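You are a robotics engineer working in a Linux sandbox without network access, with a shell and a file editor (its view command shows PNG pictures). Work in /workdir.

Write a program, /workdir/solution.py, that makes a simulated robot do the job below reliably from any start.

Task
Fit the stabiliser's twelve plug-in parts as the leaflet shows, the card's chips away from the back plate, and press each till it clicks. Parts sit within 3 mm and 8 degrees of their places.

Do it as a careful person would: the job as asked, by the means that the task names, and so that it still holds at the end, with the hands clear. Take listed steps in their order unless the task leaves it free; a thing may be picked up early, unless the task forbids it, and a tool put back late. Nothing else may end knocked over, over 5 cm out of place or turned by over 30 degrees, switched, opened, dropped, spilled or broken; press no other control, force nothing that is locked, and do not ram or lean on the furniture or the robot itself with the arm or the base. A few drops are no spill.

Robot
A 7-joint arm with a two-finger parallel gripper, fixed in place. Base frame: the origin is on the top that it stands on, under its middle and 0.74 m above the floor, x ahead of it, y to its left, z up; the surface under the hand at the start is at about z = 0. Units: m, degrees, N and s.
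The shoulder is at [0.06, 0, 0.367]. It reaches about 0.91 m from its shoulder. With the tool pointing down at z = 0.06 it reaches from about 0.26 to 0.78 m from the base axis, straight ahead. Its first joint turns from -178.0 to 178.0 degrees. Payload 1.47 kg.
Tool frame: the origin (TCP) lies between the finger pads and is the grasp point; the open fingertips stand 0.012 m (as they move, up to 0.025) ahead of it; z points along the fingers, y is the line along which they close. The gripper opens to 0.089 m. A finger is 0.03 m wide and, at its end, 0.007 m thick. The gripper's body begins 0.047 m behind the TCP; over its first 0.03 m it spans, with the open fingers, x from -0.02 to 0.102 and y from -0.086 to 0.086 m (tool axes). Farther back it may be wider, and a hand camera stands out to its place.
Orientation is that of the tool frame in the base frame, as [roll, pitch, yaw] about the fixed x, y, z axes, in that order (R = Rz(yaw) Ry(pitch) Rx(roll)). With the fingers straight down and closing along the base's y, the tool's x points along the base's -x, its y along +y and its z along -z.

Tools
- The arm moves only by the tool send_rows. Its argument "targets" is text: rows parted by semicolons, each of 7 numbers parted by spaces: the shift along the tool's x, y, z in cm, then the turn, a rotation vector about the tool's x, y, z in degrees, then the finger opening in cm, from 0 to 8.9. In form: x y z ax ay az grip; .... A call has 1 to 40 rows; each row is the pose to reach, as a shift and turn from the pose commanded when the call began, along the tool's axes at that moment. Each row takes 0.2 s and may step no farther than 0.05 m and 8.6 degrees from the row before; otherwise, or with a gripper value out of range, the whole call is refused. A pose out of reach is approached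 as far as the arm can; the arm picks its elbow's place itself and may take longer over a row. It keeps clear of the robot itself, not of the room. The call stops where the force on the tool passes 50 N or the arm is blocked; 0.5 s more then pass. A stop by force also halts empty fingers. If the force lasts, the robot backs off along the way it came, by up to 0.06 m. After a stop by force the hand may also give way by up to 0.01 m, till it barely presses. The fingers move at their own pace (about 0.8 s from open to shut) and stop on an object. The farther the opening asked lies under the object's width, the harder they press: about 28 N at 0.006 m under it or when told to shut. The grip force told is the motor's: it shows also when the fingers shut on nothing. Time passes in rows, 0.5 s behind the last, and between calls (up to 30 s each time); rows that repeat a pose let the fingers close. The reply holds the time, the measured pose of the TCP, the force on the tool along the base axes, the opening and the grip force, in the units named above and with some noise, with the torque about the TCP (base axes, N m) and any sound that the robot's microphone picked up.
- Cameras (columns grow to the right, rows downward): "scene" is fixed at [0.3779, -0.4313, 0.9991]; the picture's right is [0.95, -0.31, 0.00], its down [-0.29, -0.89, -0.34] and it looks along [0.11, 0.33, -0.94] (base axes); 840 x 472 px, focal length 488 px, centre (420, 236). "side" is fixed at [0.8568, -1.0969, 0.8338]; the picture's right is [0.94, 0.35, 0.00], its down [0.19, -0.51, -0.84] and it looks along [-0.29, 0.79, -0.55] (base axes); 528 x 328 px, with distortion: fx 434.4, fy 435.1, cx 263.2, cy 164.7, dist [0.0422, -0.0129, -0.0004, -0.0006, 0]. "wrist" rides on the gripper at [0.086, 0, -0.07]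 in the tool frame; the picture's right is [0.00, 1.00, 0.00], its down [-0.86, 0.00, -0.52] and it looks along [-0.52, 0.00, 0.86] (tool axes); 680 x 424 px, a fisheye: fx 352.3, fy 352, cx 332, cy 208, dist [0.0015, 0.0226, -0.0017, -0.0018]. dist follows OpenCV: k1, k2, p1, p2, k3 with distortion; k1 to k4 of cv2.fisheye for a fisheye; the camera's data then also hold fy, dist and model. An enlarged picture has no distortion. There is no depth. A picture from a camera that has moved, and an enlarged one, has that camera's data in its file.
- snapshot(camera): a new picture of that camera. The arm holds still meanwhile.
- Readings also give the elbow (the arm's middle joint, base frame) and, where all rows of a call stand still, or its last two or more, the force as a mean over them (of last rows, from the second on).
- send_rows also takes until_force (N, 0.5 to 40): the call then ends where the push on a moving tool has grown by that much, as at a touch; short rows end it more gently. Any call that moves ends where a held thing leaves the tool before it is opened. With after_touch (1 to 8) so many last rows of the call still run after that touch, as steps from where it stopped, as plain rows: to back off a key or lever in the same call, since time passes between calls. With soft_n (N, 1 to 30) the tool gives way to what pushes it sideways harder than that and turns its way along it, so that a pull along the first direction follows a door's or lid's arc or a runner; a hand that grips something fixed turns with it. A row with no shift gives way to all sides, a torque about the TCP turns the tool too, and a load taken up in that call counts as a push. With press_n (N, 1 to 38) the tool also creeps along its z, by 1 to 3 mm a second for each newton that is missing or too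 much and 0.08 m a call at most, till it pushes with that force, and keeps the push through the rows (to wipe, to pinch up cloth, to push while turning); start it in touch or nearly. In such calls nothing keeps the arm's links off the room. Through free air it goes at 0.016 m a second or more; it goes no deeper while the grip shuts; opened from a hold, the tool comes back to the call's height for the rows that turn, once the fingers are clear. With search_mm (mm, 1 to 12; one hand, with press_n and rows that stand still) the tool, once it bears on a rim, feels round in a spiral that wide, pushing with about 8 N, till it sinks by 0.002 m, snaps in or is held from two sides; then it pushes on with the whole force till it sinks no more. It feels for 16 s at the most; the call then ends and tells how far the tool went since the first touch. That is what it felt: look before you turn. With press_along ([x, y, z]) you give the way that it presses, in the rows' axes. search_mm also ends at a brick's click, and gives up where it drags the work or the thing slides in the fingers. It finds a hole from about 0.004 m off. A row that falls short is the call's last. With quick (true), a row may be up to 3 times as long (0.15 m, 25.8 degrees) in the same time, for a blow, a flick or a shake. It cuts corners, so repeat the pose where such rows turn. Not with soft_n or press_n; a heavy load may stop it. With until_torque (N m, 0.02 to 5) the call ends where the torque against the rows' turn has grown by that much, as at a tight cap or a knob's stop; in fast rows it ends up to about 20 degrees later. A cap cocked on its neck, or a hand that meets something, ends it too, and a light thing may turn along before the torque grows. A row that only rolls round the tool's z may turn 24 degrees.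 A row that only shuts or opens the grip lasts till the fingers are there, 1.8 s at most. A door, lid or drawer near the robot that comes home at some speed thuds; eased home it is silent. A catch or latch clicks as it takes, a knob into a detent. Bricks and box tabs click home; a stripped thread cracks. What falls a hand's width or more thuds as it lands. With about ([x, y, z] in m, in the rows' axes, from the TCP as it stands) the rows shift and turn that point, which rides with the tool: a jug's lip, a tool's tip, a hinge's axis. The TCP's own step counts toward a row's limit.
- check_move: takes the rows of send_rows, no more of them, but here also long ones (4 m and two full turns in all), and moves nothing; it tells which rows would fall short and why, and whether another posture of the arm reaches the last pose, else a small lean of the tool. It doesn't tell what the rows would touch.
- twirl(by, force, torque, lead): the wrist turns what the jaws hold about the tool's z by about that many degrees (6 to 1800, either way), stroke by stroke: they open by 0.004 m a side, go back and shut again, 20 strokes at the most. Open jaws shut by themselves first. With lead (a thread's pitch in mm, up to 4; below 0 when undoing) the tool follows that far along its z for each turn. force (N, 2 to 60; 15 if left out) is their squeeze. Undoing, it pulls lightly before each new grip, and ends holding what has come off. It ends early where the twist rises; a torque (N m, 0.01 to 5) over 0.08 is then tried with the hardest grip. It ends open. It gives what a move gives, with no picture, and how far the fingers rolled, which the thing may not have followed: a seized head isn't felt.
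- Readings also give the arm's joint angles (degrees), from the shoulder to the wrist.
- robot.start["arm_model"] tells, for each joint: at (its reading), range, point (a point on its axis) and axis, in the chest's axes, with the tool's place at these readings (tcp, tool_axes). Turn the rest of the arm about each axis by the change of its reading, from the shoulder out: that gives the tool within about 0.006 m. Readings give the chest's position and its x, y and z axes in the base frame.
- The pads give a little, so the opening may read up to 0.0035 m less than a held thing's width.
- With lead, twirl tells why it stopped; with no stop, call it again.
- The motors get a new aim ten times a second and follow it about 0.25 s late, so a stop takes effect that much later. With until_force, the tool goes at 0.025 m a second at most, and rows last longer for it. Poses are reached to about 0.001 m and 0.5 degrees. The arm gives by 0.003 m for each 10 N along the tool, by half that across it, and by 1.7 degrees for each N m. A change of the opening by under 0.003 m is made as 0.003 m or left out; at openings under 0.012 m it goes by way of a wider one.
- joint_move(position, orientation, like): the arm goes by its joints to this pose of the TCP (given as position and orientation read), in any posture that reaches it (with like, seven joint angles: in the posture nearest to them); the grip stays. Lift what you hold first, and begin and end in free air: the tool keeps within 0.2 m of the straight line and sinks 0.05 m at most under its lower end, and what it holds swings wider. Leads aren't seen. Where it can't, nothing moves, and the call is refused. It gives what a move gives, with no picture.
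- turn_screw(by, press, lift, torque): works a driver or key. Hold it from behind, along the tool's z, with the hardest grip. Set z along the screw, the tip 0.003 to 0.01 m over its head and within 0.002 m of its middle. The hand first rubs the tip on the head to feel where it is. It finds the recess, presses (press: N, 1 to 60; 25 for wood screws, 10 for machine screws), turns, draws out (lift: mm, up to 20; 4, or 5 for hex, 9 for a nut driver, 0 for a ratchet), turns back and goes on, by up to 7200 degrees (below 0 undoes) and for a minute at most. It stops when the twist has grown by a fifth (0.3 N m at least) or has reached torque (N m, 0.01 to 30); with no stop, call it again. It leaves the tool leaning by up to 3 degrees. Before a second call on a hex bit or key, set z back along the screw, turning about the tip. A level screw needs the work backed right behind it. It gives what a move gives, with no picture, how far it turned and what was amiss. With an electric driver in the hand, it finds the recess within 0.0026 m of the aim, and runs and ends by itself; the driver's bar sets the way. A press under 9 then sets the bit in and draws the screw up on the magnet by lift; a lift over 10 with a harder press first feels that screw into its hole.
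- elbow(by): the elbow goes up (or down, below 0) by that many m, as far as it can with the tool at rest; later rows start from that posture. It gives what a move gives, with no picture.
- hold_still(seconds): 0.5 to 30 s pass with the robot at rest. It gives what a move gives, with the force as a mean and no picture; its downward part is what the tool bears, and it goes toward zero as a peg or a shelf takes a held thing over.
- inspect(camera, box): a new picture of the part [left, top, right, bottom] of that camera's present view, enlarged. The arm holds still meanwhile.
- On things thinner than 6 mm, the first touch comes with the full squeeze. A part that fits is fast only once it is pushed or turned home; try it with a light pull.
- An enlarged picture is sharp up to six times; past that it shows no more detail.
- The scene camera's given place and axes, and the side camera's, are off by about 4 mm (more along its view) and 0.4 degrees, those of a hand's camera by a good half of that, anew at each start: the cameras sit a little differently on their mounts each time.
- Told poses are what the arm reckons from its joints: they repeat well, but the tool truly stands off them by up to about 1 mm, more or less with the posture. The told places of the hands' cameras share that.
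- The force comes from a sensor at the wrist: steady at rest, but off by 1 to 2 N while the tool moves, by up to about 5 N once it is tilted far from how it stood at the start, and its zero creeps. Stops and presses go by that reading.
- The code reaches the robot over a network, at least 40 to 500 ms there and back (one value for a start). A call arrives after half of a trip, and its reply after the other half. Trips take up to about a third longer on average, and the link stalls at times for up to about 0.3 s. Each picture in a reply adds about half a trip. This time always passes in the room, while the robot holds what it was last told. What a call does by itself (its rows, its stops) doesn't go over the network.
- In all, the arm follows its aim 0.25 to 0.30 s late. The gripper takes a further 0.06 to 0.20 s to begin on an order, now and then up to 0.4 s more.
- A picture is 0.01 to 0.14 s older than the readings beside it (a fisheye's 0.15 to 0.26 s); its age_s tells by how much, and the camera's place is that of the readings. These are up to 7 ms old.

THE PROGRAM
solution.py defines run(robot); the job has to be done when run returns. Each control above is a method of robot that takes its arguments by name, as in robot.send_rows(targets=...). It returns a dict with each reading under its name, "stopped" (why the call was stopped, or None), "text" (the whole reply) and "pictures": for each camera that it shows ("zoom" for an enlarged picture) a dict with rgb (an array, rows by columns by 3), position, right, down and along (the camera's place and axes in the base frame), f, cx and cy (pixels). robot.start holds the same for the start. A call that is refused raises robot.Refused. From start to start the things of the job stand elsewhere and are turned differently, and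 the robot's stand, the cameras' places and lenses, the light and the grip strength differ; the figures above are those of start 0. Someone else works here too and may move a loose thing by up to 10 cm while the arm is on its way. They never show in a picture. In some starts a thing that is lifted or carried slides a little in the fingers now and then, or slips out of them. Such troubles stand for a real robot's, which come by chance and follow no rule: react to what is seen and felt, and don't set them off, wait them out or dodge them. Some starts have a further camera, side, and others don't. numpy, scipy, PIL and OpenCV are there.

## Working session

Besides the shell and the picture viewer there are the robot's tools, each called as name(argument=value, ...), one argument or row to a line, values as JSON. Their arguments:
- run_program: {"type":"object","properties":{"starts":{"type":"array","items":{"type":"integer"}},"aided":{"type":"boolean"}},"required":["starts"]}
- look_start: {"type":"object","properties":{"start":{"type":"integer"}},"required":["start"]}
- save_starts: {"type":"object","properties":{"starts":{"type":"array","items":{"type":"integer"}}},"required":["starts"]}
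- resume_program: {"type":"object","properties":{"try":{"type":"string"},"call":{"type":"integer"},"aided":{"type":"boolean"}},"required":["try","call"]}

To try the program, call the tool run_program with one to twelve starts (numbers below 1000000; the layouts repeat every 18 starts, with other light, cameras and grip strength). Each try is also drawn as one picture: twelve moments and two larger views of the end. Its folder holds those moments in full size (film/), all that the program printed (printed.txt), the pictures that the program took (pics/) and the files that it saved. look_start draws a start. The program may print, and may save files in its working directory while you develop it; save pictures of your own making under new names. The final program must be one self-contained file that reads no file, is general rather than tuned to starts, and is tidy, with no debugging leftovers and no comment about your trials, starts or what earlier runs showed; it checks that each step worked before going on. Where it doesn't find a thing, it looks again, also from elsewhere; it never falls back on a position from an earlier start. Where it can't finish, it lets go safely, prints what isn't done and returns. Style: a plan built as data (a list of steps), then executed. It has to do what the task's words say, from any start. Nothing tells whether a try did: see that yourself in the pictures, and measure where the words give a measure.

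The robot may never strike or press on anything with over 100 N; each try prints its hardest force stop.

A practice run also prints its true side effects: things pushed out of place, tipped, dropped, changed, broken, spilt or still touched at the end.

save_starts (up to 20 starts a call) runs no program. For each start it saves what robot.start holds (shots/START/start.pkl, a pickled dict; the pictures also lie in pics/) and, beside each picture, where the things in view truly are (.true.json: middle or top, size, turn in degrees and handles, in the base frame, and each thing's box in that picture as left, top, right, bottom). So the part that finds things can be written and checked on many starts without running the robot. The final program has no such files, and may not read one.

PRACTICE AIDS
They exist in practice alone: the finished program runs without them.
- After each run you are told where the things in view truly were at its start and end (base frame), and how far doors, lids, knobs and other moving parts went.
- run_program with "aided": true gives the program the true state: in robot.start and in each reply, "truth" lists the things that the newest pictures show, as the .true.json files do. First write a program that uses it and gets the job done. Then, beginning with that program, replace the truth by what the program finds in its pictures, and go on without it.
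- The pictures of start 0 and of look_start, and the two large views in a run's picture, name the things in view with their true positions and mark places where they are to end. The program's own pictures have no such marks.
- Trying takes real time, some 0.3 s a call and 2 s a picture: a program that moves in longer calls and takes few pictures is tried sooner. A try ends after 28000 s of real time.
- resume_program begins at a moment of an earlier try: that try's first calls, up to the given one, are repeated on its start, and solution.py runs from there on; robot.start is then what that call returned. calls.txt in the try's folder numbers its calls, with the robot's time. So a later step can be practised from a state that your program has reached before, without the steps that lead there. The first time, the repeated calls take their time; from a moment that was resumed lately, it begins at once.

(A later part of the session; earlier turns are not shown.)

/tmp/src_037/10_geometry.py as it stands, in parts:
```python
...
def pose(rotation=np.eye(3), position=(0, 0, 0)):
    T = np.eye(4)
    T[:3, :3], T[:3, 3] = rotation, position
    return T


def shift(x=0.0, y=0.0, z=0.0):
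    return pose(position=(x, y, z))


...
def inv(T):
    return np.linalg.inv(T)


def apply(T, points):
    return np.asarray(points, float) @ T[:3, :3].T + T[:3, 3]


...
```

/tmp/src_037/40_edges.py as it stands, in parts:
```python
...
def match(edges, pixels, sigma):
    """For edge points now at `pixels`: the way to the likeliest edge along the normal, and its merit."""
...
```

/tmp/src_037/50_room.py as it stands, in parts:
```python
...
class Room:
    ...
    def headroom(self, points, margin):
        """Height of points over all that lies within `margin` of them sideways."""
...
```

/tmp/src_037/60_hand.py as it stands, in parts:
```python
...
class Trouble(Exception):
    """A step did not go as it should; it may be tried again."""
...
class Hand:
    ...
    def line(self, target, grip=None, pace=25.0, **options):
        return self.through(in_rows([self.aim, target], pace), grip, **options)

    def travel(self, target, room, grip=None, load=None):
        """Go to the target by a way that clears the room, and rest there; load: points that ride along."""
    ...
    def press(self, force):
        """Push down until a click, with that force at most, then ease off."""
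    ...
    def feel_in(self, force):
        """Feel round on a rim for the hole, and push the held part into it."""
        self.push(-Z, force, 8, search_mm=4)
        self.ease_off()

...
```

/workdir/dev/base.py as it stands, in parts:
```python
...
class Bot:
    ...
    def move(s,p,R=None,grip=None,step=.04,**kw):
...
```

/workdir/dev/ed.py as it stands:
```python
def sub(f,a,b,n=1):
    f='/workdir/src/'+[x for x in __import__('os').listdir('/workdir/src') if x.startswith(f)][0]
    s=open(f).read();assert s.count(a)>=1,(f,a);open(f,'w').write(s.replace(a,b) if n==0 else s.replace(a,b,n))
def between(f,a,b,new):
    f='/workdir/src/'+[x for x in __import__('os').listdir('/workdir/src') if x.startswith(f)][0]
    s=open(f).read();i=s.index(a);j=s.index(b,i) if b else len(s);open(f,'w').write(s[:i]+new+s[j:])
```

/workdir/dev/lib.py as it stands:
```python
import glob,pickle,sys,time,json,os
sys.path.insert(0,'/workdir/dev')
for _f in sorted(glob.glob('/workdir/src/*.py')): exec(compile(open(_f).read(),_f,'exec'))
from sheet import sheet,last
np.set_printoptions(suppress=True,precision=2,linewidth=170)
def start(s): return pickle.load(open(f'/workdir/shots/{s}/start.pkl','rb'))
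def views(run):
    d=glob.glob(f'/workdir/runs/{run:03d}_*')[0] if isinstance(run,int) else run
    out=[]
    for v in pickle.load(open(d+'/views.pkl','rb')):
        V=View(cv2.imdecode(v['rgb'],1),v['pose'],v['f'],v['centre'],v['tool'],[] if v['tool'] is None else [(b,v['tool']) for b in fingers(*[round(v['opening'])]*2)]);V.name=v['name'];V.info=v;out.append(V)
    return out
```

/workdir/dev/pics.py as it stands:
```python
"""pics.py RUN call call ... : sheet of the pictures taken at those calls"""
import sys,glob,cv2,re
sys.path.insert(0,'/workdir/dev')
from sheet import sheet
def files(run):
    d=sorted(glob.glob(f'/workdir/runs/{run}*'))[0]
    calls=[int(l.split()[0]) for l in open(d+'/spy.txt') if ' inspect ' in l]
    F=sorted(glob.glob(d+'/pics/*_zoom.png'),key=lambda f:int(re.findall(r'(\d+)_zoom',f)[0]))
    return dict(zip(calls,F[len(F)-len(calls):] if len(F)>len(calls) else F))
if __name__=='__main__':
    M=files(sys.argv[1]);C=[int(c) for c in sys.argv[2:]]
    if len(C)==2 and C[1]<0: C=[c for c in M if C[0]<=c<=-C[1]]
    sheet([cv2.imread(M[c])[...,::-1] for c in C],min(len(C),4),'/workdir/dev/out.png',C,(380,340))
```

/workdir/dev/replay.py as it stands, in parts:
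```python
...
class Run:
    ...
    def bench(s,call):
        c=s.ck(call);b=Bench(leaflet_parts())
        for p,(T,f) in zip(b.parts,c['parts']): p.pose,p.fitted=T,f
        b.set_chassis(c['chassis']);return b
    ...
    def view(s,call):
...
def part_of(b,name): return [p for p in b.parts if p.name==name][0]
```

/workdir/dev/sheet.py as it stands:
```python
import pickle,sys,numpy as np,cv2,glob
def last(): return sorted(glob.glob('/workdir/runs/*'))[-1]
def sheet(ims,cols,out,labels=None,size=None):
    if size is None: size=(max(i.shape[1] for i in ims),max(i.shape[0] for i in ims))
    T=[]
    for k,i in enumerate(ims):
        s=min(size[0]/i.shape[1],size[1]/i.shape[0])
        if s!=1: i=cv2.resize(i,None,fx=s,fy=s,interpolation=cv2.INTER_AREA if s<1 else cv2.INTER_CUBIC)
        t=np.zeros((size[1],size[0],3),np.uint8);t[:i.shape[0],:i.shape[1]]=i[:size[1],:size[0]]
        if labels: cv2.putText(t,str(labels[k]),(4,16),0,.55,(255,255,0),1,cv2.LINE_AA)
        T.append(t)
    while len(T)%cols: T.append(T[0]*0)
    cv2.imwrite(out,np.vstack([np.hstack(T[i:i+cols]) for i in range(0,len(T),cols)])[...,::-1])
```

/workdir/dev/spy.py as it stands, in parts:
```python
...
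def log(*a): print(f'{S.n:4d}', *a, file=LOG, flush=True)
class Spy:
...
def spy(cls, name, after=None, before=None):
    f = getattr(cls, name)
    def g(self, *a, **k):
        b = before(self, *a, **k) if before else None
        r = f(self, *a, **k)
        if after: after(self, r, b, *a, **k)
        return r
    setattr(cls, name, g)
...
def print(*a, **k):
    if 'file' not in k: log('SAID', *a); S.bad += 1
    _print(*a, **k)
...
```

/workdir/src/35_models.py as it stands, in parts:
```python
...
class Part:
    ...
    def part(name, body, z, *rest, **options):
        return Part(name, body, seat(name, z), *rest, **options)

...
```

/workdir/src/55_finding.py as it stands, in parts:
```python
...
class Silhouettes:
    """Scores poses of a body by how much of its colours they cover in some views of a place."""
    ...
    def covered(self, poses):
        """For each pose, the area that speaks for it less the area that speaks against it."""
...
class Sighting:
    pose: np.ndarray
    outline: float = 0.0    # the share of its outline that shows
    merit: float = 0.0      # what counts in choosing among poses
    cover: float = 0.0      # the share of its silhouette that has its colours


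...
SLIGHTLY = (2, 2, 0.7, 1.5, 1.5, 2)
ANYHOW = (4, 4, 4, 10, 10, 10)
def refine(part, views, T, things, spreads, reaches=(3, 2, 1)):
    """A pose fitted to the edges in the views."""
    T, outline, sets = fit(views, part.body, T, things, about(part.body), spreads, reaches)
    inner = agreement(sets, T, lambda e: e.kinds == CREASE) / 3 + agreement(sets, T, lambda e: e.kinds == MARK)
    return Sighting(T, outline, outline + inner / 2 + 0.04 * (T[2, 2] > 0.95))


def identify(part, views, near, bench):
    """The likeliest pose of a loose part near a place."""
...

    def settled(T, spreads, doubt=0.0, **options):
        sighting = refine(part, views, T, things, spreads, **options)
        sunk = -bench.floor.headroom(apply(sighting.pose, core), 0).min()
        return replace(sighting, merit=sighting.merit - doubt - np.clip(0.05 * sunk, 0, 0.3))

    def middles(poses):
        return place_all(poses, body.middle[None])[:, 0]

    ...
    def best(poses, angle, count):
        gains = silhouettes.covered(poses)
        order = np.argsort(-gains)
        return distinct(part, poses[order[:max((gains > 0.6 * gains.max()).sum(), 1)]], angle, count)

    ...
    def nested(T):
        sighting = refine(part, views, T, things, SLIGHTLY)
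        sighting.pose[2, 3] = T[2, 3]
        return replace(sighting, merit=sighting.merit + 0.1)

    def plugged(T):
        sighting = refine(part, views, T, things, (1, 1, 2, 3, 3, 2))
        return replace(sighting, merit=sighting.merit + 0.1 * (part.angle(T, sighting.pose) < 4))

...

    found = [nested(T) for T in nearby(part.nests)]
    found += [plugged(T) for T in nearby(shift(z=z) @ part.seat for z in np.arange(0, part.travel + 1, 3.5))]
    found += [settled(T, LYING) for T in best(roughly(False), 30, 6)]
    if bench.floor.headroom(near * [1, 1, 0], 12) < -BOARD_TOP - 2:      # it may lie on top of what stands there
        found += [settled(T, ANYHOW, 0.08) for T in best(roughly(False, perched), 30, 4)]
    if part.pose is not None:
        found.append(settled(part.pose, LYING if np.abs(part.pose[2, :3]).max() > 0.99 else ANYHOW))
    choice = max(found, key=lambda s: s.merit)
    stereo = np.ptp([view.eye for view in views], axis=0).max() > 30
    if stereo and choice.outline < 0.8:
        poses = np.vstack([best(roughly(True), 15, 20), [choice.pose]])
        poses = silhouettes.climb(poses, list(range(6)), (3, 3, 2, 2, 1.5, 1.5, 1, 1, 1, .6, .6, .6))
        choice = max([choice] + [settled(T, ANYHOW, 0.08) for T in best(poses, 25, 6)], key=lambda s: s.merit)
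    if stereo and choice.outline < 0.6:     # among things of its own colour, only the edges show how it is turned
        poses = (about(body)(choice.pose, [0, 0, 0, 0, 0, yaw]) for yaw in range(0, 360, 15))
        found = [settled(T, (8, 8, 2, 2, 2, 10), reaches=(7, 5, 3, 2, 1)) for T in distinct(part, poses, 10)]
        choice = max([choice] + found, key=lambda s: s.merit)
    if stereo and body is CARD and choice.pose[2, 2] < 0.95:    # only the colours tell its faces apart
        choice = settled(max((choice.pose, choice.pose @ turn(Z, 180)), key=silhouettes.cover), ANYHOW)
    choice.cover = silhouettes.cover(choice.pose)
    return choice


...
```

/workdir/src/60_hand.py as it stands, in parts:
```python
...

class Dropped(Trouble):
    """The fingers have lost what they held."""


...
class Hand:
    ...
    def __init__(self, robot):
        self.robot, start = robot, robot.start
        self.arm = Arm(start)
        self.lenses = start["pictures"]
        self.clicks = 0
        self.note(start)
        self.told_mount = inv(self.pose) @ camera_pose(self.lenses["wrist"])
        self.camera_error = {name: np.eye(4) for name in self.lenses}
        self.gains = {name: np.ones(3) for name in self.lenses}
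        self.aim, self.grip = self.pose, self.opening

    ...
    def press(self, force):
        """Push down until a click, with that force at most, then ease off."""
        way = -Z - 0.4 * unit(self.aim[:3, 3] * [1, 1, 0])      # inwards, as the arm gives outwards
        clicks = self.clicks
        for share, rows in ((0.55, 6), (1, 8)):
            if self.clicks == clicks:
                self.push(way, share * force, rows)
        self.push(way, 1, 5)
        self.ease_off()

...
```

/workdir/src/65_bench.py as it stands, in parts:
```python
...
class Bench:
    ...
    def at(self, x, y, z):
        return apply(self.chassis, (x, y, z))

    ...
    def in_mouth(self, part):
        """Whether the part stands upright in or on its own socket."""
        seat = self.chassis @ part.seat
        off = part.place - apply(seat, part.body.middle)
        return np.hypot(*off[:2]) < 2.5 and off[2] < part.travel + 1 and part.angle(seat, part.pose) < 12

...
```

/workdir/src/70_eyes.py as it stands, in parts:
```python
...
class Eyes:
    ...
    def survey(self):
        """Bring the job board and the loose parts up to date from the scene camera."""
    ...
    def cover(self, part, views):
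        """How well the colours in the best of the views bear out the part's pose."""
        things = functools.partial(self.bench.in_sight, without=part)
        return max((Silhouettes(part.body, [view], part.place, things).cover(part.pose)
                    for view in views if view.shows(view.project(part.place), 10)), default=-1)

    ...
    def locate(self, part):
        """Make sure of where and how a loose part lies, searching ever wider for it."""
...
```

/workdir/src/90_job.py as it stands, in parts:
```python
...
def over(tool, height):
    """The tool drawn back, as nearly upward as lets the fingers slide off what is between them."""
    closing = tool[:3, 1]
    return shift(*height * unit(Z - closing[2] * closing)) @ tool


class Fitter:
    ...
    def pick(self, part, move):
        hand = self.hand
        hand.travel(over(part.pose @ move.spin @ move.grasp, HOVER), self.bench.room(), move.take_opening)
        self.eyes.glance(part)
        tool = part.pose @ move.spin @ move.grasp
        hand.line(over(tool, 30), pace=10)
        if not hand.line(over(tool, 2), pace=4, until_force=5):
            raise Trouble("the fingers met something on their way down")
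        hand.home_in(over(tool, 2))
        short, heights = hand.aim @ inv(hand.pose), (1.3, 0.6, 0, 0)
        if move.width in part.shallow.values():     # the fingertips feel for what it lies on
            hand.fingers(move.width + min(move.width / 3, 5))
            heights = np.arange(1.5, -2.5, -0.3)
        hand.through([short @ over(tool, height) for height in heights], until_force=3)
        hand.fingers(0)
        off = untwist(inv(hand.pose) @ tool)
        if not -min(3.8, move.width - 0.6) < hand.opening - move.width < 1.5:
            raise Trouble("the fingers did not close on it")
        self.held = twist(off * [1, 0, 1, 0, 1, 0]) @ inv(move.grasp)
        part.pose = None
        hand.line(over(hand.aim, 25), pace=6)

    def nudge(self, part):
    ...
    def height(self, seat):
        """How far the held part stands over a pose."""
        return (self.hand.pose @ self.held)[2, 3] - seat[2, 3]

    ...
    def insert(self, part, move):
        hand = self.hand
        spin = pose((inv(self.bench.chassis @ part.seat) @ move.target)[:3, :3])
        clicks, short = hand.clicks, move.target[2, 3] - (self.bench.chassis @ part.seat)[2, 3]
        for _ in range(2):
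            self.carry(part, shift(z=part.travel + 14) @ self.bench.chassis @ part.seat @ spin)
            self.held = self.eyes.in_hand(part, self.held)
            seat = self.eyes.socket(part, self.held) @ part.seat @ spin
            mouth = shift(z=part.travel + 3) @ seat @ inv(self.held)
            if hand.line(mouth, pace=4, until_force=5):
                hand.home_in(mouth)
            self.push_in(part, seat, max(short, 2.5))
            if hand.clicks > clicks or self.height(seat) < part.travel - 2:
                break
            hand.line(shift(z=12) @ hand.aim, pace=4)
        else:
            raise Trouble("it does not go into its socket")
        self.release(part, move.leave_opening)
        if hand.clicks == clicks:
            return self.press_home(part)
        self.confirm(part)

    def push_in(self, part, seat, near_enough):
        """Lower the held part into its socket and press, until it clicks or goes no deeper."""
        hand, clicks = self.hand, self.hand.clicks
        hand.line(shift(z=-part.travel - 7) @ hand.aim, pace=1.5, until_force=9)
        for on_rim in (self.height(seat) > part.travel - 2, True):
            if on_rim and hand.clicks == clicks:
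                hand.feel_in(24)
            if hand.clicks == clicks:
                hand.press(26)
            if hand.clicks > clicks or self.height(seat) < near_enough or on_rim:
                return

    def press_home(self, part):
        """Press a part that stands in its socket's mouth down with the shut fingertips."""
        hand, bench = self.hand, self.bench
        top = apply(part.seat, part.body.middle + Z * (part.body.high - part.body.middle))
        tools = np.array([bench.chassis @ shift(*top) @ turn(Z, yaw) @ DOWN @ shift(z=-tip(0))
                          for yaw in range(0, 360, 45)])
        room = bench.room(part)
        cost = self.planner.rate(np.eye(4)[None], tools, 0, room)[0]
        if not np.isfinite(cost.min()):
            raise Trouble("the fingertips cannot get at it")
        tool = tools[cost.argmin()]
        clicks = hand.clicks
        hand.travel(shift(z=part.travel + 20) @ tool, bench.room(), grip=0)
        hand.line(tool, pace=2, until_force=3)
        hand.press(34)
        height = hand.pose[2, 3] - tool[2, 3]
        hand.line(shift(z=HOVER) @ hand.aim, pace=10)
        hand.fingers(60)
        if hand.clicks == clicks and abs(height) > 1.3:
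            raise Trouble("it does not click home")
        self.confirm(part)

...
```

View /workdir/dev/out.png

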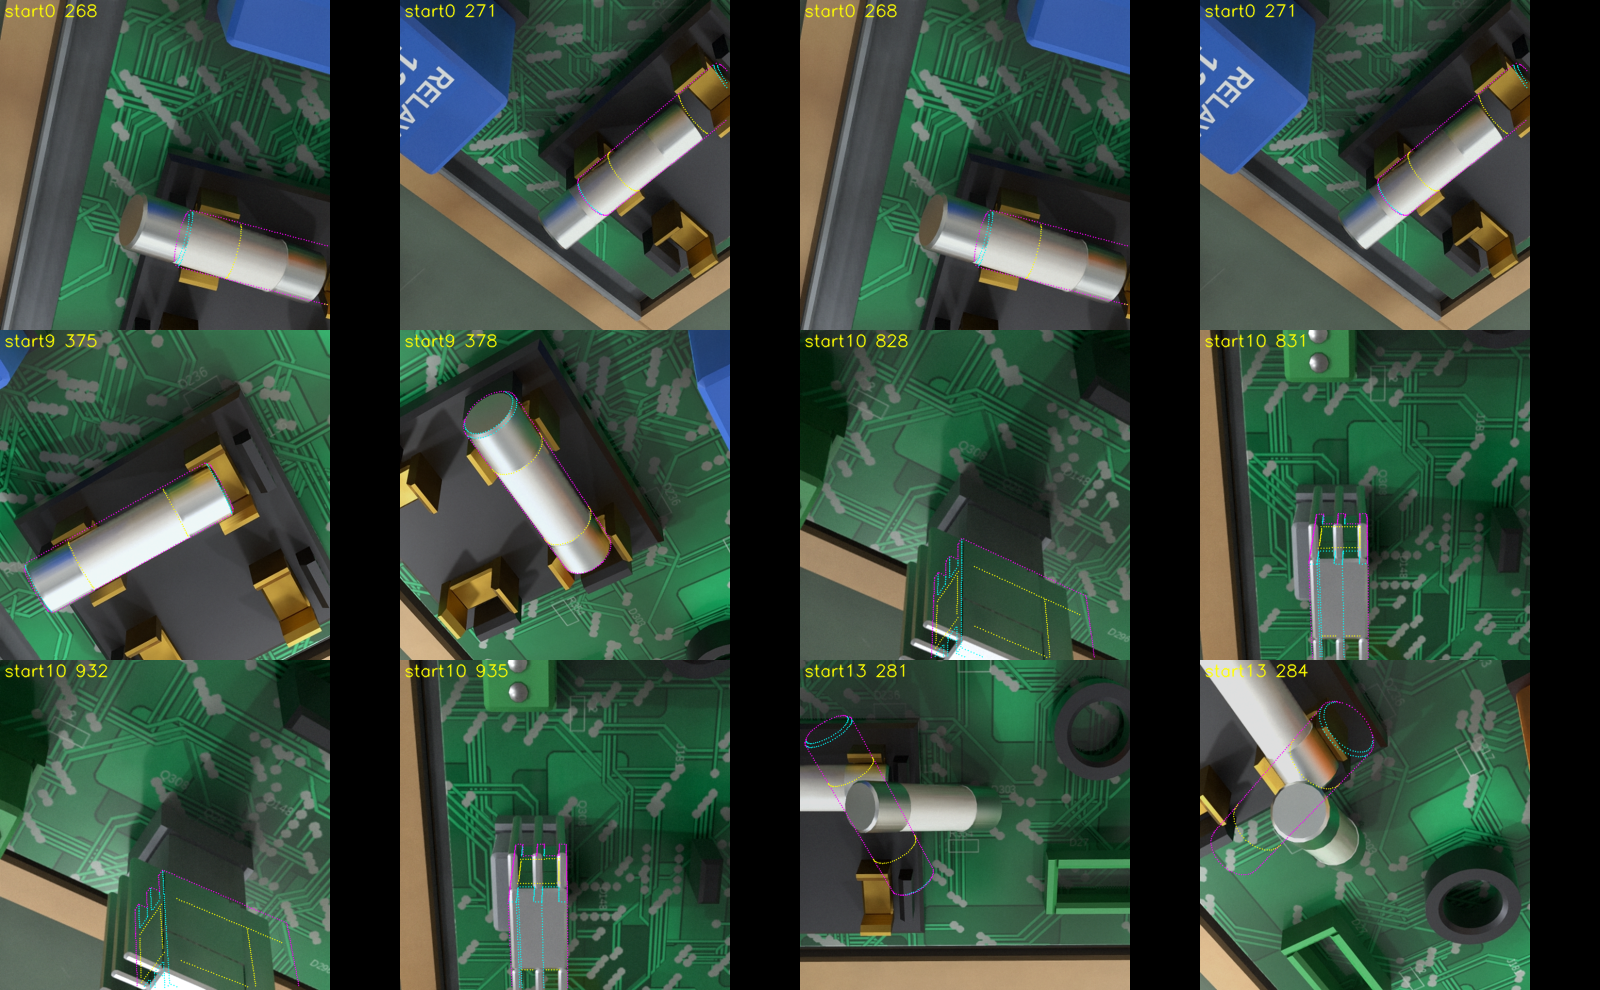

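```bash
cd /workdir/dev && cat > s3.py <<'E'
"""candidates of identify"""
from replay import *
import lib
np.set_printoptions(suppress=True,precision=1,linewidth=200)
_r=lib.refine;found=[]
def spyr(*a,**k):
    s=_r(*a,**k);found.append(s);return s
lib.refine=spyr
for run,c0,c1,name,near in eval(sys.argv[1]):
    R=Run(run);b=R.bench(c1);p=part_of(b,name);p.pose=None
    C=[c for c in R.M if c0<c<=c1 and 'wrist' in R.lines[c]][:2];V=[R.view(c) for c in C];found.clear()
    s=identify(p,V,b.at(*near),b);sil=Silhouettes(p.body,V,b.at(*near),functools.partial(b.in_sight,without=p))
    print(run,C,'chosen',apply(inv(b.chassis)@s.pose,p.body.middle))
    for f in sorted(found,key=lambda f:-f.merit)[:8]: print('   %.2f/%.2f/%.2f'%(f.outline,f.merit,sil.cover(f.pose)),'%.0f'%sil.covered(f.pose[None])[0],apply(inv(b.chassis)@f.pose,p.body.middle),(f.pose[2,:3]*10).round())
E
timeout 500 python3 -u s3.py "[('039_start0',263,271,'rear fuse',(-72,-47,37)),('039_start13',276,284,'front fuse',(-44,-51,36))]"; sed -n '/^ 265/,/^ 290/p' ../runs/039_start13/log.txt | cut -c1-200
```

```text
039_start0 [268, 271] chosen [-71.8 -47.1  37.2]
   0.56/0.95/0.46 189 [-72.7 -46.9  37.8] [-1. -0. 10.]
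   0.57/0.94/0.66 257 [-79.4 -46.5  38.3] [-0.  0. 10.]
   0.57/0.93/0.41 190 [-71.8 -47.1  37.2] [-0.  0. 10.]
   0.54/0.92/0.43 187 [-72.5 -46.7  37.9] [-1.  0. 10.]
   0.53/0.92/0.43 193 [-71.7 -46.8  38.1] [ 0.  0. 10.]
   0.40/0.90/0.06 38 [-70.3 -46.1  36.1] [-1. -0. 10.]
   0.41/0.89/0.07 44 [-69.5 -48.3  36.9] [-0.  0. 10.]
   0.50/0.89/0.46 192 [-71.7 -46.8  38.3] [-0.  0. 10.]
039_start13 [281, 284] chosen [-55.7 -49.9  44.5]
   0.43/0.99/-0.36 -137 [-56.  -51.7  43.8] [-2.  0. 10.]
   0.42/0.96/-0.39 -110 [-57.3 -52.8  39.1] [-2.  0. 10.]
   0.42/0.95/-0.33 -60 [-55.7 -49.9  44.5] [-2.  0. 10.]
   0.40/0.93/-0.38 -78 [-58.1 -52.3  40.4] [-2.  0. 10.]
   0.43/0.92/-0.37 -94 [-58.8 -51.5  43.2] [-2.  0. 10.]
   0.37/0.92/-0.43 -122 [-55.8 -50.9  42.7] [-2.  0. 10.]
   0.40/0.91/-0.39 -94 [-59.2 -51.4  42.7] [-2.  0. 10.]
   0.41/0.90/-0.26 -46 [-57.6 -52.1  44.8] [-2.  0. 10.]
 265    *  F=[0.1, 0.2, 0.1] w=0.0/22.7  stopped in row 3: the held thing left the tool 
 265 SAID front fuse: it slipped out of the fingers
 267 FRONT FUSE real 339
 276  survey; missing []
 284  study True ['0.51/0.97/0.39', '0.73/0.95/0.13'] at [-47.4 -51.1  37. ] up [-8  1 -5] truth-est [3.5 0.4 3.2]
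 284  move upright cost 9.7 w 10.2 16 16 lean 58 0 tip [-20.   0.  -2.]
 287  glance 0.49 [-0.7  1.5  0. ]
 293  picked 10.0 28N
 299  release; at [ 111.6 -177.4  -31.2] [0.1 0.  0.2]
 301 FRONT FUSE real 371
 307  study True ['0.48/0.98/0.80', '0.56/1.02/0.79'] at [  42.  -251.1    5.1] up [ 0  0 10] truth-est [-0.2 -1.2 -0.1]
 307  move seat cost 4.5 w 37.8 16 16 lean 0 0 tip [ 0. -0. -1.]
 310  glance 0.72 [ 0.5  0.3 -0.1]
 317  picked 38.0 28N
 322  in hand [-0.4  0.  -0.3] truth-est [ 1.2 -0.  -0.7]
 323  socket [-0.9  0.2 -0.3  0.  -0.  -0. ]
 328    *  F=[1.1, -0.4, -0.1] w=38.0/28.1  stopped in row 3: the force on the tool passed its limit at 50 N (the readings are from after the stop) 
 329    *  F=[-2.4, -2.7, 29.3] w=38.0/28.3   
 330    *  F=[0.7, 0.0, 0.2] w=38.0/28.0   
 330  release; off seat [-0.1 -0.4  2. ] [0.7 0.  0.2]
 332  press home
 336    *  F=[-0.2, -2.7, 21.4] w=0.0/21.9 snap  
 337    *  F=[-0.2, -0.1, 0.6] w=0.0/22.5   
 341  seated True 0.70 [-0.5  1.  -1.4 -0.  -0.5  0. ] truth-est [ 0.5 -0.7  0.6]
 341 FUSE COVER real 405
 347  study True ['0.93/1.12/0.92', '0.86/1.05/0.89'] at [-171.1 -129.8   22.9] up [ 0  0 10] truth-est [ 0.7 -0.2  0.5]
 347  move seat cost 1.2 w 54 16 16 lean -5 -5 tip [ 0.  -0.3  8.5]
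 350  glance 0.55 [ 1.   0.4 -0.1]
 356  picked 54.0 28N
 360  in hand [-0.  -0.2  0. ] truth-est [ 2.  -1.6  0.2]
 361  socket [-0.4  0.6 -0.3  0.  -0.  -0. ]
 366    *  F=[-0.8, 1.6, 15.1] w=54.0/27.5 snap  
 367    *  F=[2.0, 3.7, -2.4] w=54.0/27.8   
 367  release; off seat [-0.8  1.8  0.1] [ 2.   3.7 -2.4]
 371  seated True 0.81 [-0.2 -1.  -2.1 -0.7 -0.  -0. ] truth-est [ 0.6 -0.7  0.7]
 371 CONTROL CARD real 431
 377  study True ['0.93/1.20/0.39', '0.91/1.19/0.32'] at [191.4  53.7  34. ] up [ 0  0 10] truth-est [ 0.4 -1.9 -0.1]
 377  move seat cost 1.3 w 1.8 16 16 lean 0 0 tip [ 0.   0.  33.3]
 381  glance 0.81 [-0.8 -0.6 -0. ]
 387  picked 2.0 24N
 391  in hand [0.1 0.2 0.1] truth-est [ 0.9 -1.9  0.3]
 392  socket [ 0.8  0.1 -0.2 -0.   0.  -0. ]
 395    *  F=[0.2, 0.9, 13.9] w=2.0/24.3 snap  
 396    *  F=[1.4, 2.3, 1.3] w=2.0/24.4   
 396  release; off seat [ 0.5 -0.1  0.1] [1.4 2.3 1.3]
 400  seated True 0.86 [ 0.8 -0.3  1.3  0.7  0.   0.5] truth-est [ 1.8 -1.5 -0. ]
 400 GREEN LINK BLOCK real 456
 406  study True ['0.94/1.08/0.99', '0.89/1.03/0.99'] at [156.1 113.9  17.5] up [ 0 10  0] truth-est [ 1.  -0.9  0.5]
 406  move upright cost 11.6 w 22 16 16 lean -15 68 tip [-0.  -1.  15.3]
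 411  glance 0.91 [ 0.4  0.6 -0. ]
 418  picked 22.4 28N
 422  release; at [  45.5 -179.2  -21.8] [0.  0.5 0.6]
 424 GREEN LINK BLOCK real 478
 430  study True ['0.95/1.14/0.49', '0.94/1.13/0.48'] at [  41.5 -252.9   11.5] up [ 0  0 10] truth-est [ 0.4 -1.4  0.5]
 430  move seat cost 0.2 w 13 16 16 lean 0 0 tip [ 0.  0. 11.]
 433  glance 0.95 [ 0.4  0.2 -0.1]
 440  picked 13.2 28N
 440  DROP [   5.1 -109.8   37.5]
 444 SAID green link block: drop
 446 GREEN LINK BLOCK real 493
 455  survey; missing []
 462  study True ['0.78/0.98/0.45', '0.71/0.89/0.44'] at [   5.4 -110.5   22.6] up [ 0  0 10] truth-est [ 0.3 -0.6  0.5]
 462  nudge [  33.5 -103.1   22.6] [-20.3  -5.3   0. ]
 468 GREEN LINK BLOCK real 522
 474  study True ['0.93/1.13/0.70', '0.95/1.14/0.33'] at [ -12.6 -115.5   22.6] up [ 0  0 10] truth-est [ 0.3 -0.5  0.5]
 474  move seat cost 0.9 w 13 16 16 lean 0 0 tip [ 0.  0. 15.]
 477  glance 0.93 [-0.1  0.4 -0.1]
 484  picked 13.2 28N
 488  in hand [0.  0.3 0. ] truth-est [ 0.7 -1.3  0.4]
 489  socket [ 0.1  0.1 -0.4  0.  -0.  -0.1]
 494    *  F=[-0.4, -0.1, 1.2] w=12.8/28.3 snap sank [0.0005, -0.0002, -0.0055]
 494  release; off seat [ 0.1 -0.4  0. ] [-0.4 -0.1  1.2]
 498  seated True 0.80 [-0.1 -0.2 -0.3 -0.   0.7 -0.1] truth-est [ 0.8 -1.2  0.5]
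 498 GREY LINK BLOCK real 545
 504  study True ['0.91/1.03/0.97', '0.85/0.98/0.69'] at [ 190.2 -158.7   17.3] up [ 0 10  0] truth-est [ 0.2 -1.5  0.5]
 504  move upright cost 9.6 w 17 10 16 lean 55 -35 tip [-0.  -7.1 11.2]
 510  glance 0.91 [ 0.7 -0.2 -0.1]
 517  picked 17.2 28N
 522  release; at [  -1.5 -178.6  -23.6] [-0.3  0.5  0.4]
 524 GREY LINK BLOCK real 567
 530  study True ['0.94/1.12/0.96', '0.95/1.11/0.58'] at [  41.2 -250.5   11.5] up [ 0  0 10] truth-est [ 0.6 -0.7  0.5]
 530  move seat cost 0.1 w 13 16 16 lean 0 0 tip [ 0. -0. 10.]
 534  glance 0.95 [-0.9  0.3 -0. ]
 541  picked 13.2 28N
 541  DROP [  41.3 -135.2   43.1]
 544 SAID grey link block: drop
 546 GREY LINK BLOCK real 584
 554  survey; missing []
 560  study True ['0.89/1.00/0.86', '0.88/1.00/0.86'] at [  23.6 -143.4   17.6] up [ 0 10  0] truth-est [ 1.  -0.8  0.5]
 560  move lying cost 14.6 w 23 16 16 lean 0 0 tip [ 4.   3.  11.5]
 564  glance 0.89 [ 0.3 -0.3 -0.1]
 569  picked 23.2 28N
 573  release; at [  -9.3 -169.3  -16.6] [0.  0.4 0.2]
 575 GREY LINK BLOCK real 617
 581  study True ['0.87/0.99/0.81', '0.79/0.93/0.83'] at [  40.1 -250.3    6.5] up [ 0 10  0] truth-est [ 0.7 -1.   0.5]
 581  move upright cost 8.5 w 17 16 16 lean 65 -25 tip [ -0.  -10.5   9. ]
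 586  glance 0.88 [-0.3  0.8 -0. ]
 591  picked 17.2 28N
 594    *  F=[0.0, 0.2, -0.1] w=0.0/22.4  the held thing left the tool 
 594 SAID grey link block: it slipped out of the fingers
 596 GREY LINK BLOCK real 637
 605  survey; missing []
 611  study True ['0.91/1.04/0.86', '0.87/1.01/0.70'] at [  -0.7 -201.8    6.6] up [ 0 10  0] truth-est [ 0.8 -0.2  0.5]
 611  move upright cost 8.7 w 17 16 16 lean 65 -25 tip [ -0.  -10.5   9. ]
 614  glance 0.88 [-0.   1.4 -0. ]
 621  picked 17.2 28N
 624  release; at [  -2.1 -178.1  -23.7] [-0.1  0.3  0.4]
 626 GREY LINK BLOCK real 664
 632  study True ['0.93/1.10/0.79', '0.92/1.09/0.61'] at [  39.2 -249.9   11.5] up [ 0  0 10] truth-est [ 0.6 -1.3  0.5]
 632  move seat cost 0.1 w 13 16 16 lean 0 0 tip [ 0. -0. 10.]
 635  glance 0.95 [ 0.3  0.7 -0.1]
 642  picked 13.2 28N
 646  in hand [0.1 0.1 0.1] truth-est [ 1.  -1.4 -0.3]
 647  socket [ 0.1 -0.1 -0.3  0.   0.   0. ]
 652    *  F=[-1.4, -1.8, 16.5] w=12.8/27.6 snap  
 653    *  F=[2.6, 1.4, -0.5] w=12.8/27.5   
 653  release; off seat [ 0.2  0.1 -0.1] [ 2.6  1.4 -0.5]
 657  seated True 0.90 [ 0.1 -0.3  0.3  0.   1.1  0. ] truth-est [ 1.  -1.5  0.5]
 657 TRIMMER CAP real 687
 663  study True ['0.93/1.13/0.93', '0.92/1.12/0.92'] at [  56.8 -129.1   19. ] up [ 0  0 10] truth-est [ 0.8 -1.3 -0. ]
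 663  move seat cost 1.3 w 19.4 16 16 lean 0 0 tip [ 0.  -0.   2.6]
 666  glance 0.95 [-0.7 -0.3 -0.1]
 671  picked 20.0 28N
 674  in hand [-0.2  0.2 -0.2] truth-est [ 0.4 -1.4  1.2]
 675  socket [ 0.3 -0.3 -0.4 -0.   0.   0. ]
 678    *  F=[-0.8, 0.0, 15.2] w=19.6/27.9 snap  
 679    *  F=[2.2, 0.8, 1.7] w=19.6/28.2   
 679  release; off seat [ 0.9 -0.1 -0.1] [2.2 0.8 1.7]
 683  seated True 0.93 [ 0.7 -0.3  0.6 -0.8  0.2  0.3] truth-est [ 1.5 -1.7  0.9]
 683 HEAT SINK real 710
 692  study True ['0.95/1.53/0.99', '0.86/1.45/0.93'] at [235.3 107.5  16. ] up [ 0 10  0] truth-est [ 0.9 -2.  -0.1]
 692  move upright cost 10.2 w 27.8 16 16 lean 65 -25 tip [ 0.  10.9  7.9]
 696  glance 0.93 [-0.2  1.2 -0.1]
 701  picked 28.0 28N
 708  release; at [  -1.2 -218.1  -17.8] [0.  0.1 0. ]
 710 HEAT SINK real 732
 716  study True ['0.73/1.32/0.74', '0.71/1.36/0.74'] at [  39.1 -249.2   13. ] up [ 0  0 10] truth-est [ 0.8 -1.  -0. ]
 716  move seat cost 0.8 w 10 16 16 lean 0 0 tip [ 0.  0. 19.]
 719  glance 0.69 [ 0.4  0.6 -0.1]
 726  picked 10.0 28N
 726  DROP [ 41.4 -73.   62.1]
 730 SAID heat sink: drop
 732 HEAT SINK real 752
 741  survey; missing []
 753  study True ['0.50/0.48/0.24', '0.46/0.76/-0.15', '0.63/1.04/0.16'] at [ 41.6 -73.7  58.3] up [  0   0 -10] truth-est [ 0.4 -1.6  0.8]
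 753  move lying cost 12.5 w 10 16 16 lean 55 -35 tip [ 2.5  0.  11.3]
 754  flip ok [ 35.  28.  -8. 110.  13.  57.  19.] -> [ 58.  42.  -0. 142.  56. -57.   4.] [ 83.  45. -24. 145.  52. -44.  20.]
 756  glance 0.85 [0.2 0.2 0. ]
 761  picked 10.0 28N
 762    *  F=[0.2, 1.4, -0.7] w=0.0/23.0  stopped in row 21: the held thing left the tool 
 762 SAID heat sink: it slipped out of the fingers
 764 HEAT SINK real 810
 773  survey; missing []
 779  study True ['0.94/1.46/0.99', '0.78/1.37/0.96'] at [  81.5 -223.4    4.9] up [ 0 10  0] truth-est [ 0.5 -1.1 -0. ]
 779  move upright cost 10.6 w 27.8 16 16 lean 65 -25 tip [ 0.  10.9  7.9]
 786  glance 0.87 [ 0.2  1.5 -0.1]
 793  picked 28.0 28N
 799  release; at [  -1.5 -217.6  -24. ] [0.2 0.2 0.2]
 801 HEAT SINK real 840
 807  study True ['0.70/1.28/0.73', '0.69/1.33/0.73'] at [  39.5 -249.6   13. ] up [ 0  0 10] truth-est [ 0.3 -0.6 -0. ]
 807  move seat cost 0.8 w 10 16 16 lean 0 0 tip [ 0.  0. 19.]
 810  glance 0.70 [ 0.6  0.8 -0.1]
 815  picked 10.0 28N
 819  in hand [0. 0. 0.] truth-est [ 0.4 -0.7  0.6]
 820  socket [ 0.5 -0.1 -0.2  0.   0.  -0. ]
 823    *  F=[-0.2, -0.7, 14.7] w=10.0/27.9 snap  
 824    *  F=[3.7, 1.8, -1.2] w=10.0/27.5   
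 824  release; off seat [ 1.   0.2 -0.3] [ 3.7  1.8 -1.2]
 828  seated True 0.72 [ 0.3 -0.1 -1.1 -0.1  0.2  0.2] truth-est [ 1.4 -1.3  0. ]
 828 PILOT LAMP real 865
 834  study True ['0.95/1.09/0.81', '0.88/1.04/0.74'] at [ 148.8 -151.2   19. ] up [ 0 10  0] truth-est [ 0.7 -1.8 -0.1]
 834  move upright cost 8.3 w 16 16 16 lean 55 -35 tip [ 7.1  0.  11.5]
 841  glance 0.96 [ 0.4  1.2 -0.1]
 846  picked 16.0 28N
 852  release; at [  48.  -213.   -23.6] [0.  0.6 0. ]
 854 PILOT LAMP real 883
 860  study True ['0.94/1.13/0.66', '0.84/1.02/0.59'] at [  40.3 -250.1   12.5] up [ 0  0 10] truth-est [ 0.5 -1.2  0.5]
 860  move seat cost 1.0 w 16 16 16 lean 0 0 tip [ 0.  -0.  10.3]
 863  glance 0.93 [ 0.4 -0.2 -0.2]
 868  picked 16.0 28N
 868  DROP [  3.6 -88.1  62.1]
 872 SAID pilot lamp: drop
 874 PILOT LAMP real 896
 883  survey; missing []
 889  study True ['0.91/1.07/0.74', '0.90/1.06/0.67'] at [   3.8 -118.9   19.1] up [ 0 10  0] truth-est [ 0.9 -1.2 -0. ]
 889  move upright cost 8.5 w 16 16 16 lean 60 -30 tip [ 7.4  0.  12.2]
 890  flip astray [  5.  16.  24. 139. -49.  26. -77.] -> [ -10.   60.   -0.  111. -106.  -62.   10.] [-81.  95.  61. 135. -54.  33. -74.]
 895  glance 0.97 [-0.1  1.2  0. ]
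 900  picked 15.6 28N
 902  flip ok [ -10.   63.    0.  110. -105.  -62.    8.] -> [ 10.  44.   0. 100.   1.  65.   1.] [ -8.  47.  20. 100. -15.  67.  12.]
 904  release; at [  48.2 -212.5  -23.4] [-0.2  0.6 -0.4]
 906 PILOT LAMP real 924
 913  study True ['0.93/1.13/0.65', '0.91/1.11/0.34'] at [  41.1 -249.6   12.5] up [ 0  0 10] truth-est [ 0.7 -0.7  0.5]
 913  move seat cost 1.0 w 16 16 16 lean 0 0 tip [ 0.  -0.  10.3]
 916  glance 0.92 [-0.   0.4 -0.2]
 921  picked 16.0 28N
 925  in hand [0.  0.1 0. ] truth-est [ 1.5 -0.6  0.2]
 926  socket [-0.2  0.2 -0.5 -0.   0.  -0.1]
 929    *  F=[-1.7, -1.7, 16.6] w=16.0/27.8 snap  
 930    *  F=[-1.3, -0.4, 1.9] w=16.0/28.0   
 930  release; off seat [-0.1  0.  -0.4] [-1.3 -0.4  1.9]
 934  seated True 0.82 [-0.3  0.3 -0.3 -0.1  0.1  0.1] truth-est [ 1.1 -1.   0.6]
 940 SAID All twelve parts are fitted.
 940 END real 950
```

```bash
cd /workdir/dev && cat > /tmp/e.py <<'E'
import sys; sys.path.insert(0,'/workdir/dev')
from ed import *
sub('55','''    cover: float = 0.0      # the share of its silhouette that has its colours
''','''    cover: float = 0.0      # the share of its silhouette that has its colours
''')
between('55','    def settled(T, spreads','    def middles(poses)','''    def sighted(T, spreads, **options):
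        sighting = refine(part, views, T, things, spreads, **options)
        return replace(sighting, cover=silhouettes.cover(sighting.pose))

    def settled(T, spreads, doubt=0.0, **options):
        sighting = sighted(T, spreads, **options)
        sunk = -bench.floor.headroom(apply(sighting.pose, core), 0).min()
        return replace(sighting, merit=sighting.merit - doubt - np.clip(0.05 * sunk, 0, 0.3))

    def likeliest(sightings):
        return max(sightings, key=lambda s: s.merit + s.cover / 2)

''')
sub('55','sighting = refine(part, views, T, things, SLIGHTLY)','sighting = sighted(T, SLIGHTLY)')
sub('55','sighting = refine(part, views, T, things, (1, 1, 2, 3, 3, 2))','sighting = sighted(T, (1, 1, 2, 3, 3, 2))')
sub('55','choice = max(found, key=lambda s: s.merit)','choice = likeliest(found)')
sub('55','choice = max([choice] + [settled(T, ANYHOW, 0.08) for T in best(poses, 25, 6)], key=lambda s: s.merit)','choice = likeliest([choice] + [settled(T, ANYHOW, 0.08) for T in best(poses, 25, 6)])')
sub('55','choice = max([choice] + found, key=lambda s: s.merit)','choice = likeliest([choice] + found)')
sub('55','    choice.cover = silhouettes.cover(choice.pose)\n','')
sub('55','    merit: float = 0.0      # what counts in choosing among poses','    merit: float = 0.0      # that, with its inner edges and how likely it is to lie so')
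sub('60','''        for share, rows in ((0.55, 6), (1, 8)):
            if self.clicks == clicks:''','''        for share, rows in ((0.3, 4), (0.55, 6), (1, 8)):
            if self.clicks == clicks and self.force[2] < share * force - 3:''')
# clicks are counted from the last pick
sub('60','        self.clicks = 0\n','        self.clicks = 0     # heard since a part was last taken up\n')
sub('90','''        part.pose = None
        hand.line(over(hand.aim, 25), pace=6)''','''        part.pose = None
        hand.line(over(hand.aim, 25), pace=6)
        hand.clicks = 0''')
sub('90','''        clicks, short = hand.clicks, move.target[2, 3] - (self.bench.chassis @ part.seat)[2, 3]
''','''        short = move.target[2, 3] - (self.bench.chassis @ part.seat)[2, 3]
''')
sub('90','if hand.clicks > clicks or self.height(seat) < part.travel - 2:','if hand.clicks or self.height(seat) < part.travel - 2:')
sub('90','''        if hand.clicks == clicks:
            return self.press_home(part)''','''        if not hand.clicks:
            return self.press_home(part)''')
between('90','        hand, clicks = self.hand, self.hand.clicks','    def press_home','''        hand = self.hand
        hand.line(shift(z=-part.travel - 7) @ hand.aim, pace=1.5, until_force=9)
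        for on_rim in (self.height(seat) > part.travel - 2, True):
            if on_rim and not hand.clicks:
                hand.feel_in(24)
            if not hand.clicks:
                hand.press(26)
            if hand.clicks or self.height(seat) < near_enough or on_rim:
                return

''')
sub('90','''        clicks = hand.clicks
        hand.travel(shift(z=part.travel + 20)''','''        earlier = hand.clicks
        hand.travel(shift(z=part.travel + 20)''')
sub('90','''        if hand.clicks == clicks and abs(height) > 1.3:
            raise Trouble("it does not click home")''','''        if hand.clicks == earlier and not (earlier and abs(height) < 1.3):
            raise NoClick("it does not click home")''')
sub('60','''class Dropped(Trouble):''','''class NoClick(Trouble):
    """A part stands in its socket but has not gone home."""


class Dropped(Trouble):''')
E
python3 /tmp/e.py; sed -n '/    def fit(self/,/    def pick/p' ../src/90_job.py
```

```text
    def fit(self, part):
        """Get a part into its socket, with as many new holds and new tries as that takes."""
        troubles = []
        self.bench.set_fitted(part, False)
        self.planner.shunned = []
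        for _ in range(24):
            tool = None
            try:
                if len(troubles) > 1 and troubles[-1] == troubles[-2]:
                    self.eyes.survey()
                self.eyes.locate(part)
                if self.bench.in_mouth(part):
                    return self.press_home(part)
                move = self.planner.next_move(part)
                if not move:
                    self.nudge(part)
                    continue
                tool = part.pose @ move.spin @ move.grasp
                self.pick(part, move)
                tool = move.target @ move.grasp
                if move.kind == "seat":
                    return self.insert(part, move)
                self.put_down(part, move.target, move.leave_opening)
            except (Trouble, self.hand.robot.Refused) as trouble:
                print(f"{part.name}: {trouble}")
                troubles.append(str(trouble))
                if part.pose is None and tool is not None:
                    part.last_seen = self.hand.pose[:3, 3]
                self.planner.learn(None if isinstance(trouble, Dropped) else tool)
                self.let_go(part)
                if troubles.count(troubles[-1]) > 4:
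                    raise
        raise Trouble("no hold on it suits its socket")

    def pick(self, part, move):
```

```bash
cd /workdir/dev && cat > /tmp/e.py <<'E'
import sys; sys.path.insert(0,'/workdir/dev')
from ed import *
sub('60','''class NoClick(Trouble):
    """A part stands in its socket but has not gone home."""


''','')
sub('90','NoClick','Trouble')
sub('90','''        part.pose = None
        hand.line(over(hand.aim, 25), pace=6)
        hand.clicks = 0''','''        part.pose, hand.clicks = None, 0
        hand.line(over(hand.aim, 25), pace=6)''')
sub('90','''            tool = None
            try:
                if len(troubles) > 1 and troubles[-1] == troubles[-2]:
                    self.eyes.survey()
                self.eyes.locate(part)
                if self.bench.in_mouth(part):''','''            tool, stuck = None, len(troubles) > 1 and troubles[-1] == troubles[-2]
            try:
                if stuck:
                    self.eyes.survey()
                self.eyes.locate(part)
                if self.bench.in_mouth(part) and (self.hand.clicks or not stuck):''')
E
python3 /tmp/e.py; cat > r2.py <<'E'
"""regression over all logged close-ups: r2.py K N out ; prints only doubtful ones"""
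from replay import *
np.set_printoptions(suppress=True,precision=1,linewidth=200)
K,N=int(sys.argv[1]),int(sys.argv[2]);pats=sys.argv[3:];n=bad=0;T=0
for d in sorted(x for p in pats for x in glob.glob(f'/workdir/runs/{p}'))[K::N]:
    if not os.path.exists(d+'/spy.txt') or not glob.glob(d+'/ck*'): continue
    R=Run(os.path.basename(d));cur=None
    for l in open(d+'/log.txt'):
        m=re.match(r' *(\d+) ([A-Z ]+) real',l)
        if m: cur=m.group(2).lower();c0=int(m.group(1))
        if ' survey' in l or ' sweep' in l: c0=int(l.split()[0])
        if cur and ' study True' in l:
            c1=int(l.split()[0]);g=[np.array(x.split(),float) for x in re.findall(r'\[([-\d. ]*)\]',l)]
            b=R.bench(c1);p=part_of(b,cur);p.pose=None;near=apply(b.chassis,g[0])+(g[2] if len(g)>2 else 0)
            if len(g)>2 and np.linalg.norm(g[2])>30: continue
            C=[c for c in R.M if c0<c<=c1 and 'wrist' in R.lines[c]][:2];V=[R.view(c) for c in C];t=time.time()
            s=identify(p,V,near+[1,-1,0],b);T+=time.time()-t;n+=1;err=apply(s.pose,p.body.middle)-near
            up=s.pose[2,:3]*10;same=np.abs(np.abs(up)-np.abs(g[1])).max()<2.5 and (abs(up[2]-g[1][2])<3)
            if p.axis is not None: same=abs(up[p.axis]-g[1][p.axis])<2.5 or p.axis==0 and abs(up[0]+g[1][0])<2.5
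            if np.linalg.norm(err)>3 or not same or s.merit<.88 or s.outline+max(s.cover,0)/2<.55:
                bad+=1;print(os.path.basename(d),C,cur,'%.2f/%.2f/%.2f'%(s.outline,s.merit,s.cover),up.round().astype(int),g[1].astype(int),'err',err,'was',re.findall(r"'([^']*)'",l)[-1],flush=True)
print('n',n,'doubtful',bad,'time',T/n)
E
(timeout 3000 python3 -u r2.py 0 2 '037*' '039*' > /tmp/r2a.txt 2>&1 &) ; timeout 570 python3 -u r2.py 1 2 '037*' '039*' > /tmp/r2b.txt 2>&1; cat /tmp/r2a.txt /tmp/r2b.txt | cut -c1-150
```

```text
037_start0 [161, 164] orange relay 0.77/0.83/0.42 [ 9 -4  0] [-9  4  0] err [-0.  -0.3  0.5] was 0.83/0.96/0.28
037_start10 [547, 550] fuse cover 0.69/0.47/0.32 [ 0  4 -9] [4 0 9] err [-1.7 -0.7 -2.2] was 0.72/0.79/0.27
037_start10 [565, 568] fuse cover 0.75/0.62/0.30 [ 0  4 -9] [4 0 9] err [-0.1 -0.5 -0.2] was 0.78/0.80/0.30
037_start10 [593, 597] fuse cover 0.80/0.65/0.26 [ 0  4 -9] [4 0 9] err [-0.  -0.6 -0.6] was 0.81/0.85/0.27
037_start10 [641, 644] fuse cover 0.87/0.77/-0.05 [ 0  1 10] [ 0  0 10] err [-0.2  0.1 -0.4] was 0.52/0.78/-0.07
037_start10 [659, 662] fuse cover 0.53/0.74/-0.07 [ 0  0 10] [ 0  0 10] err [ 0.2  2.5 -1.4] was 0.54/0.76/-0.04
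037_start7 [498, 501] fuse cover 0.77/0.65/0.39 [0 5 9] [ 5  0 -8] err [-0.5  0.1 -1.6] was 0.75/0.83/0.38
037_start7 [545, 548] fuse cover 0.66/0.84/0.92 [ 0  0 10] [ 0  0 10] err [-1.2  0.8 -1.4] was 0.68/0.88/0.91
037_start7 [939, 942] pilot lamp 0.73/0.59/0.34 [ 0 10  0] [ 0 10  0] err [-1.   1.1  0.1] was 0.73/0.88/0.34
037_start7 [947, 950] pilot lamp 0.71/0.57/0.33 [-10   0   0] [ 0 10  0] err [-0.9  1.2  0.1] was 0.67/0.82/0.34
037_start7 [987, 990] pilot lamp 0.73/0.59/0.35 [ 0 10  0] [ 0 10  0] err [-0.9  1.2 -0. ] was 0.73/0.88/0.35
039_start0 [268, 271] rear fuse 0.57/1.03/0.43 [ 0  0 10] [ 0  0 10] err [ 8.2 -7.8 -0.8] was 0.57/1.03/-0.11
039_start0 [386, 389] fuse cover 0.73/0.81/0.93 [ 2  2 10] [ 2  2 10] err [-0.9  0.1 -1.7] was 0.73/0.91/0.91
039_start0 [431, 434] fuse cover 0.89/0.82/0.10 [ 0  1 10] [ 0 -1 10] err [ 0.  -0.3 -1.1] was 0.89/1.01/0.10
039_start0 [486, 490] fuse cover 0.57/0.72/-0.08 [ 0  0 10] [-1  0 10] err [  2.   -6.1 -10.2] was 0.76/0.88/-0.07
039_start0 [547, 551] fuse cover 0.76/0.75/-0.03 [ 0  1 10] [ 0  1 10] err [ 0.4 -0.5 -0.1] was 0.73/0.78/-0.03
039_start0 [627, 630] fuse cover 0.67/0.89/0.03 [ 0  0 10] [ 0  0 10] err [ 2.1 -0.3 -3.3] was 0.67/0.89/0.03
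039_start0 [644, 647] fuse cover 0.88/0.78/0.11 [-2  0 10] [ 0  0 10] err [ 0.2 -0.4 -1.1] was 0.56/0.78/0.01
n 216 doubtful 18 time 1.2214296360810597
037_start1 [755, 759] fuse cover 0.69/0.64/0.21 [-2 -3 -9] [3 2 9] err [-0.3 -0.3 -0.8] was 0.74/0.70/0.21
039_start1 [224, 227] black relay 0.65/0.68/0.31 [10  1 -1] [-10  -1  -2] err [-0.9 -0.  -1.2] was 0.84/0.91/0.35
039_start1 [437, 440] front fuse 0.70/0.90/0.49 [ 5 -4 -7] [-4 -2 -9] err [-1.4 -0.1 -3.3] was 0.62/1.12/0.48
039_start1 [873, 876] pilot lamp 0.85/0.85/0.29 [ 0  0 10] [ 0  0 10] err [-0.5 -0.1 -0.3] was 0.88/0.96/0.29
039_start13 [70, 74] blue relay 0.71/0.87/0.60 [ 0  0 10] [ 0  0 10] err [-0.8  1.2 -0.2] was 0.74/0.92/0.57
039_start13 [159, 162] black relay 0.72/0.85/0.87 [-10   0   0] [-10   0   0] err [-1.3  0.6 -0. ] was 0.71/0.84/0.31
039_start13 [281, 284] front fuse 0.42/0.73/0.12 [ 2 10 -2] [-8  1 -5] err [-13.   -1.3   2.1] was 0.73/0.95/0.13
039_start13 [746, 750] heat sink 0.46/0.80/-0.06 [-10   1   0] [  0   0 -10] err [ 0.7 -0.8 -1.2] was 0.63/1.04/0.16
039_start6 [200, 203] black relay 0.75/0.88/0.90 [-10   0   0] [-10   0   0] err [ 1.4  0.1 -0.2] was 0.80/0.92/0.85
039_start6 [907, 910] pilot lamp 0.70/0.86/0.33 [ 0 10  0] [ 0 10  0] err [ 0.5 -0.5 -0.2] was 0.73/0.90/0.33
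039_start6 [933, 936] pilot lamp 0.72/0.88/0.46 [ 0 10  0] [ 0 10  0] err [ 0.4 -0.4 -0.5] was 0.74/0.89/0.45
039_start9 [267, 271] black relay 0.66/0.80/0.10 [ 0 10  0] [ 0 10  0] err [-0.6 -0.8  0.2] was 0.63/0.77/0.09
n 253 doubtful 12 time 1.35799258876695
```

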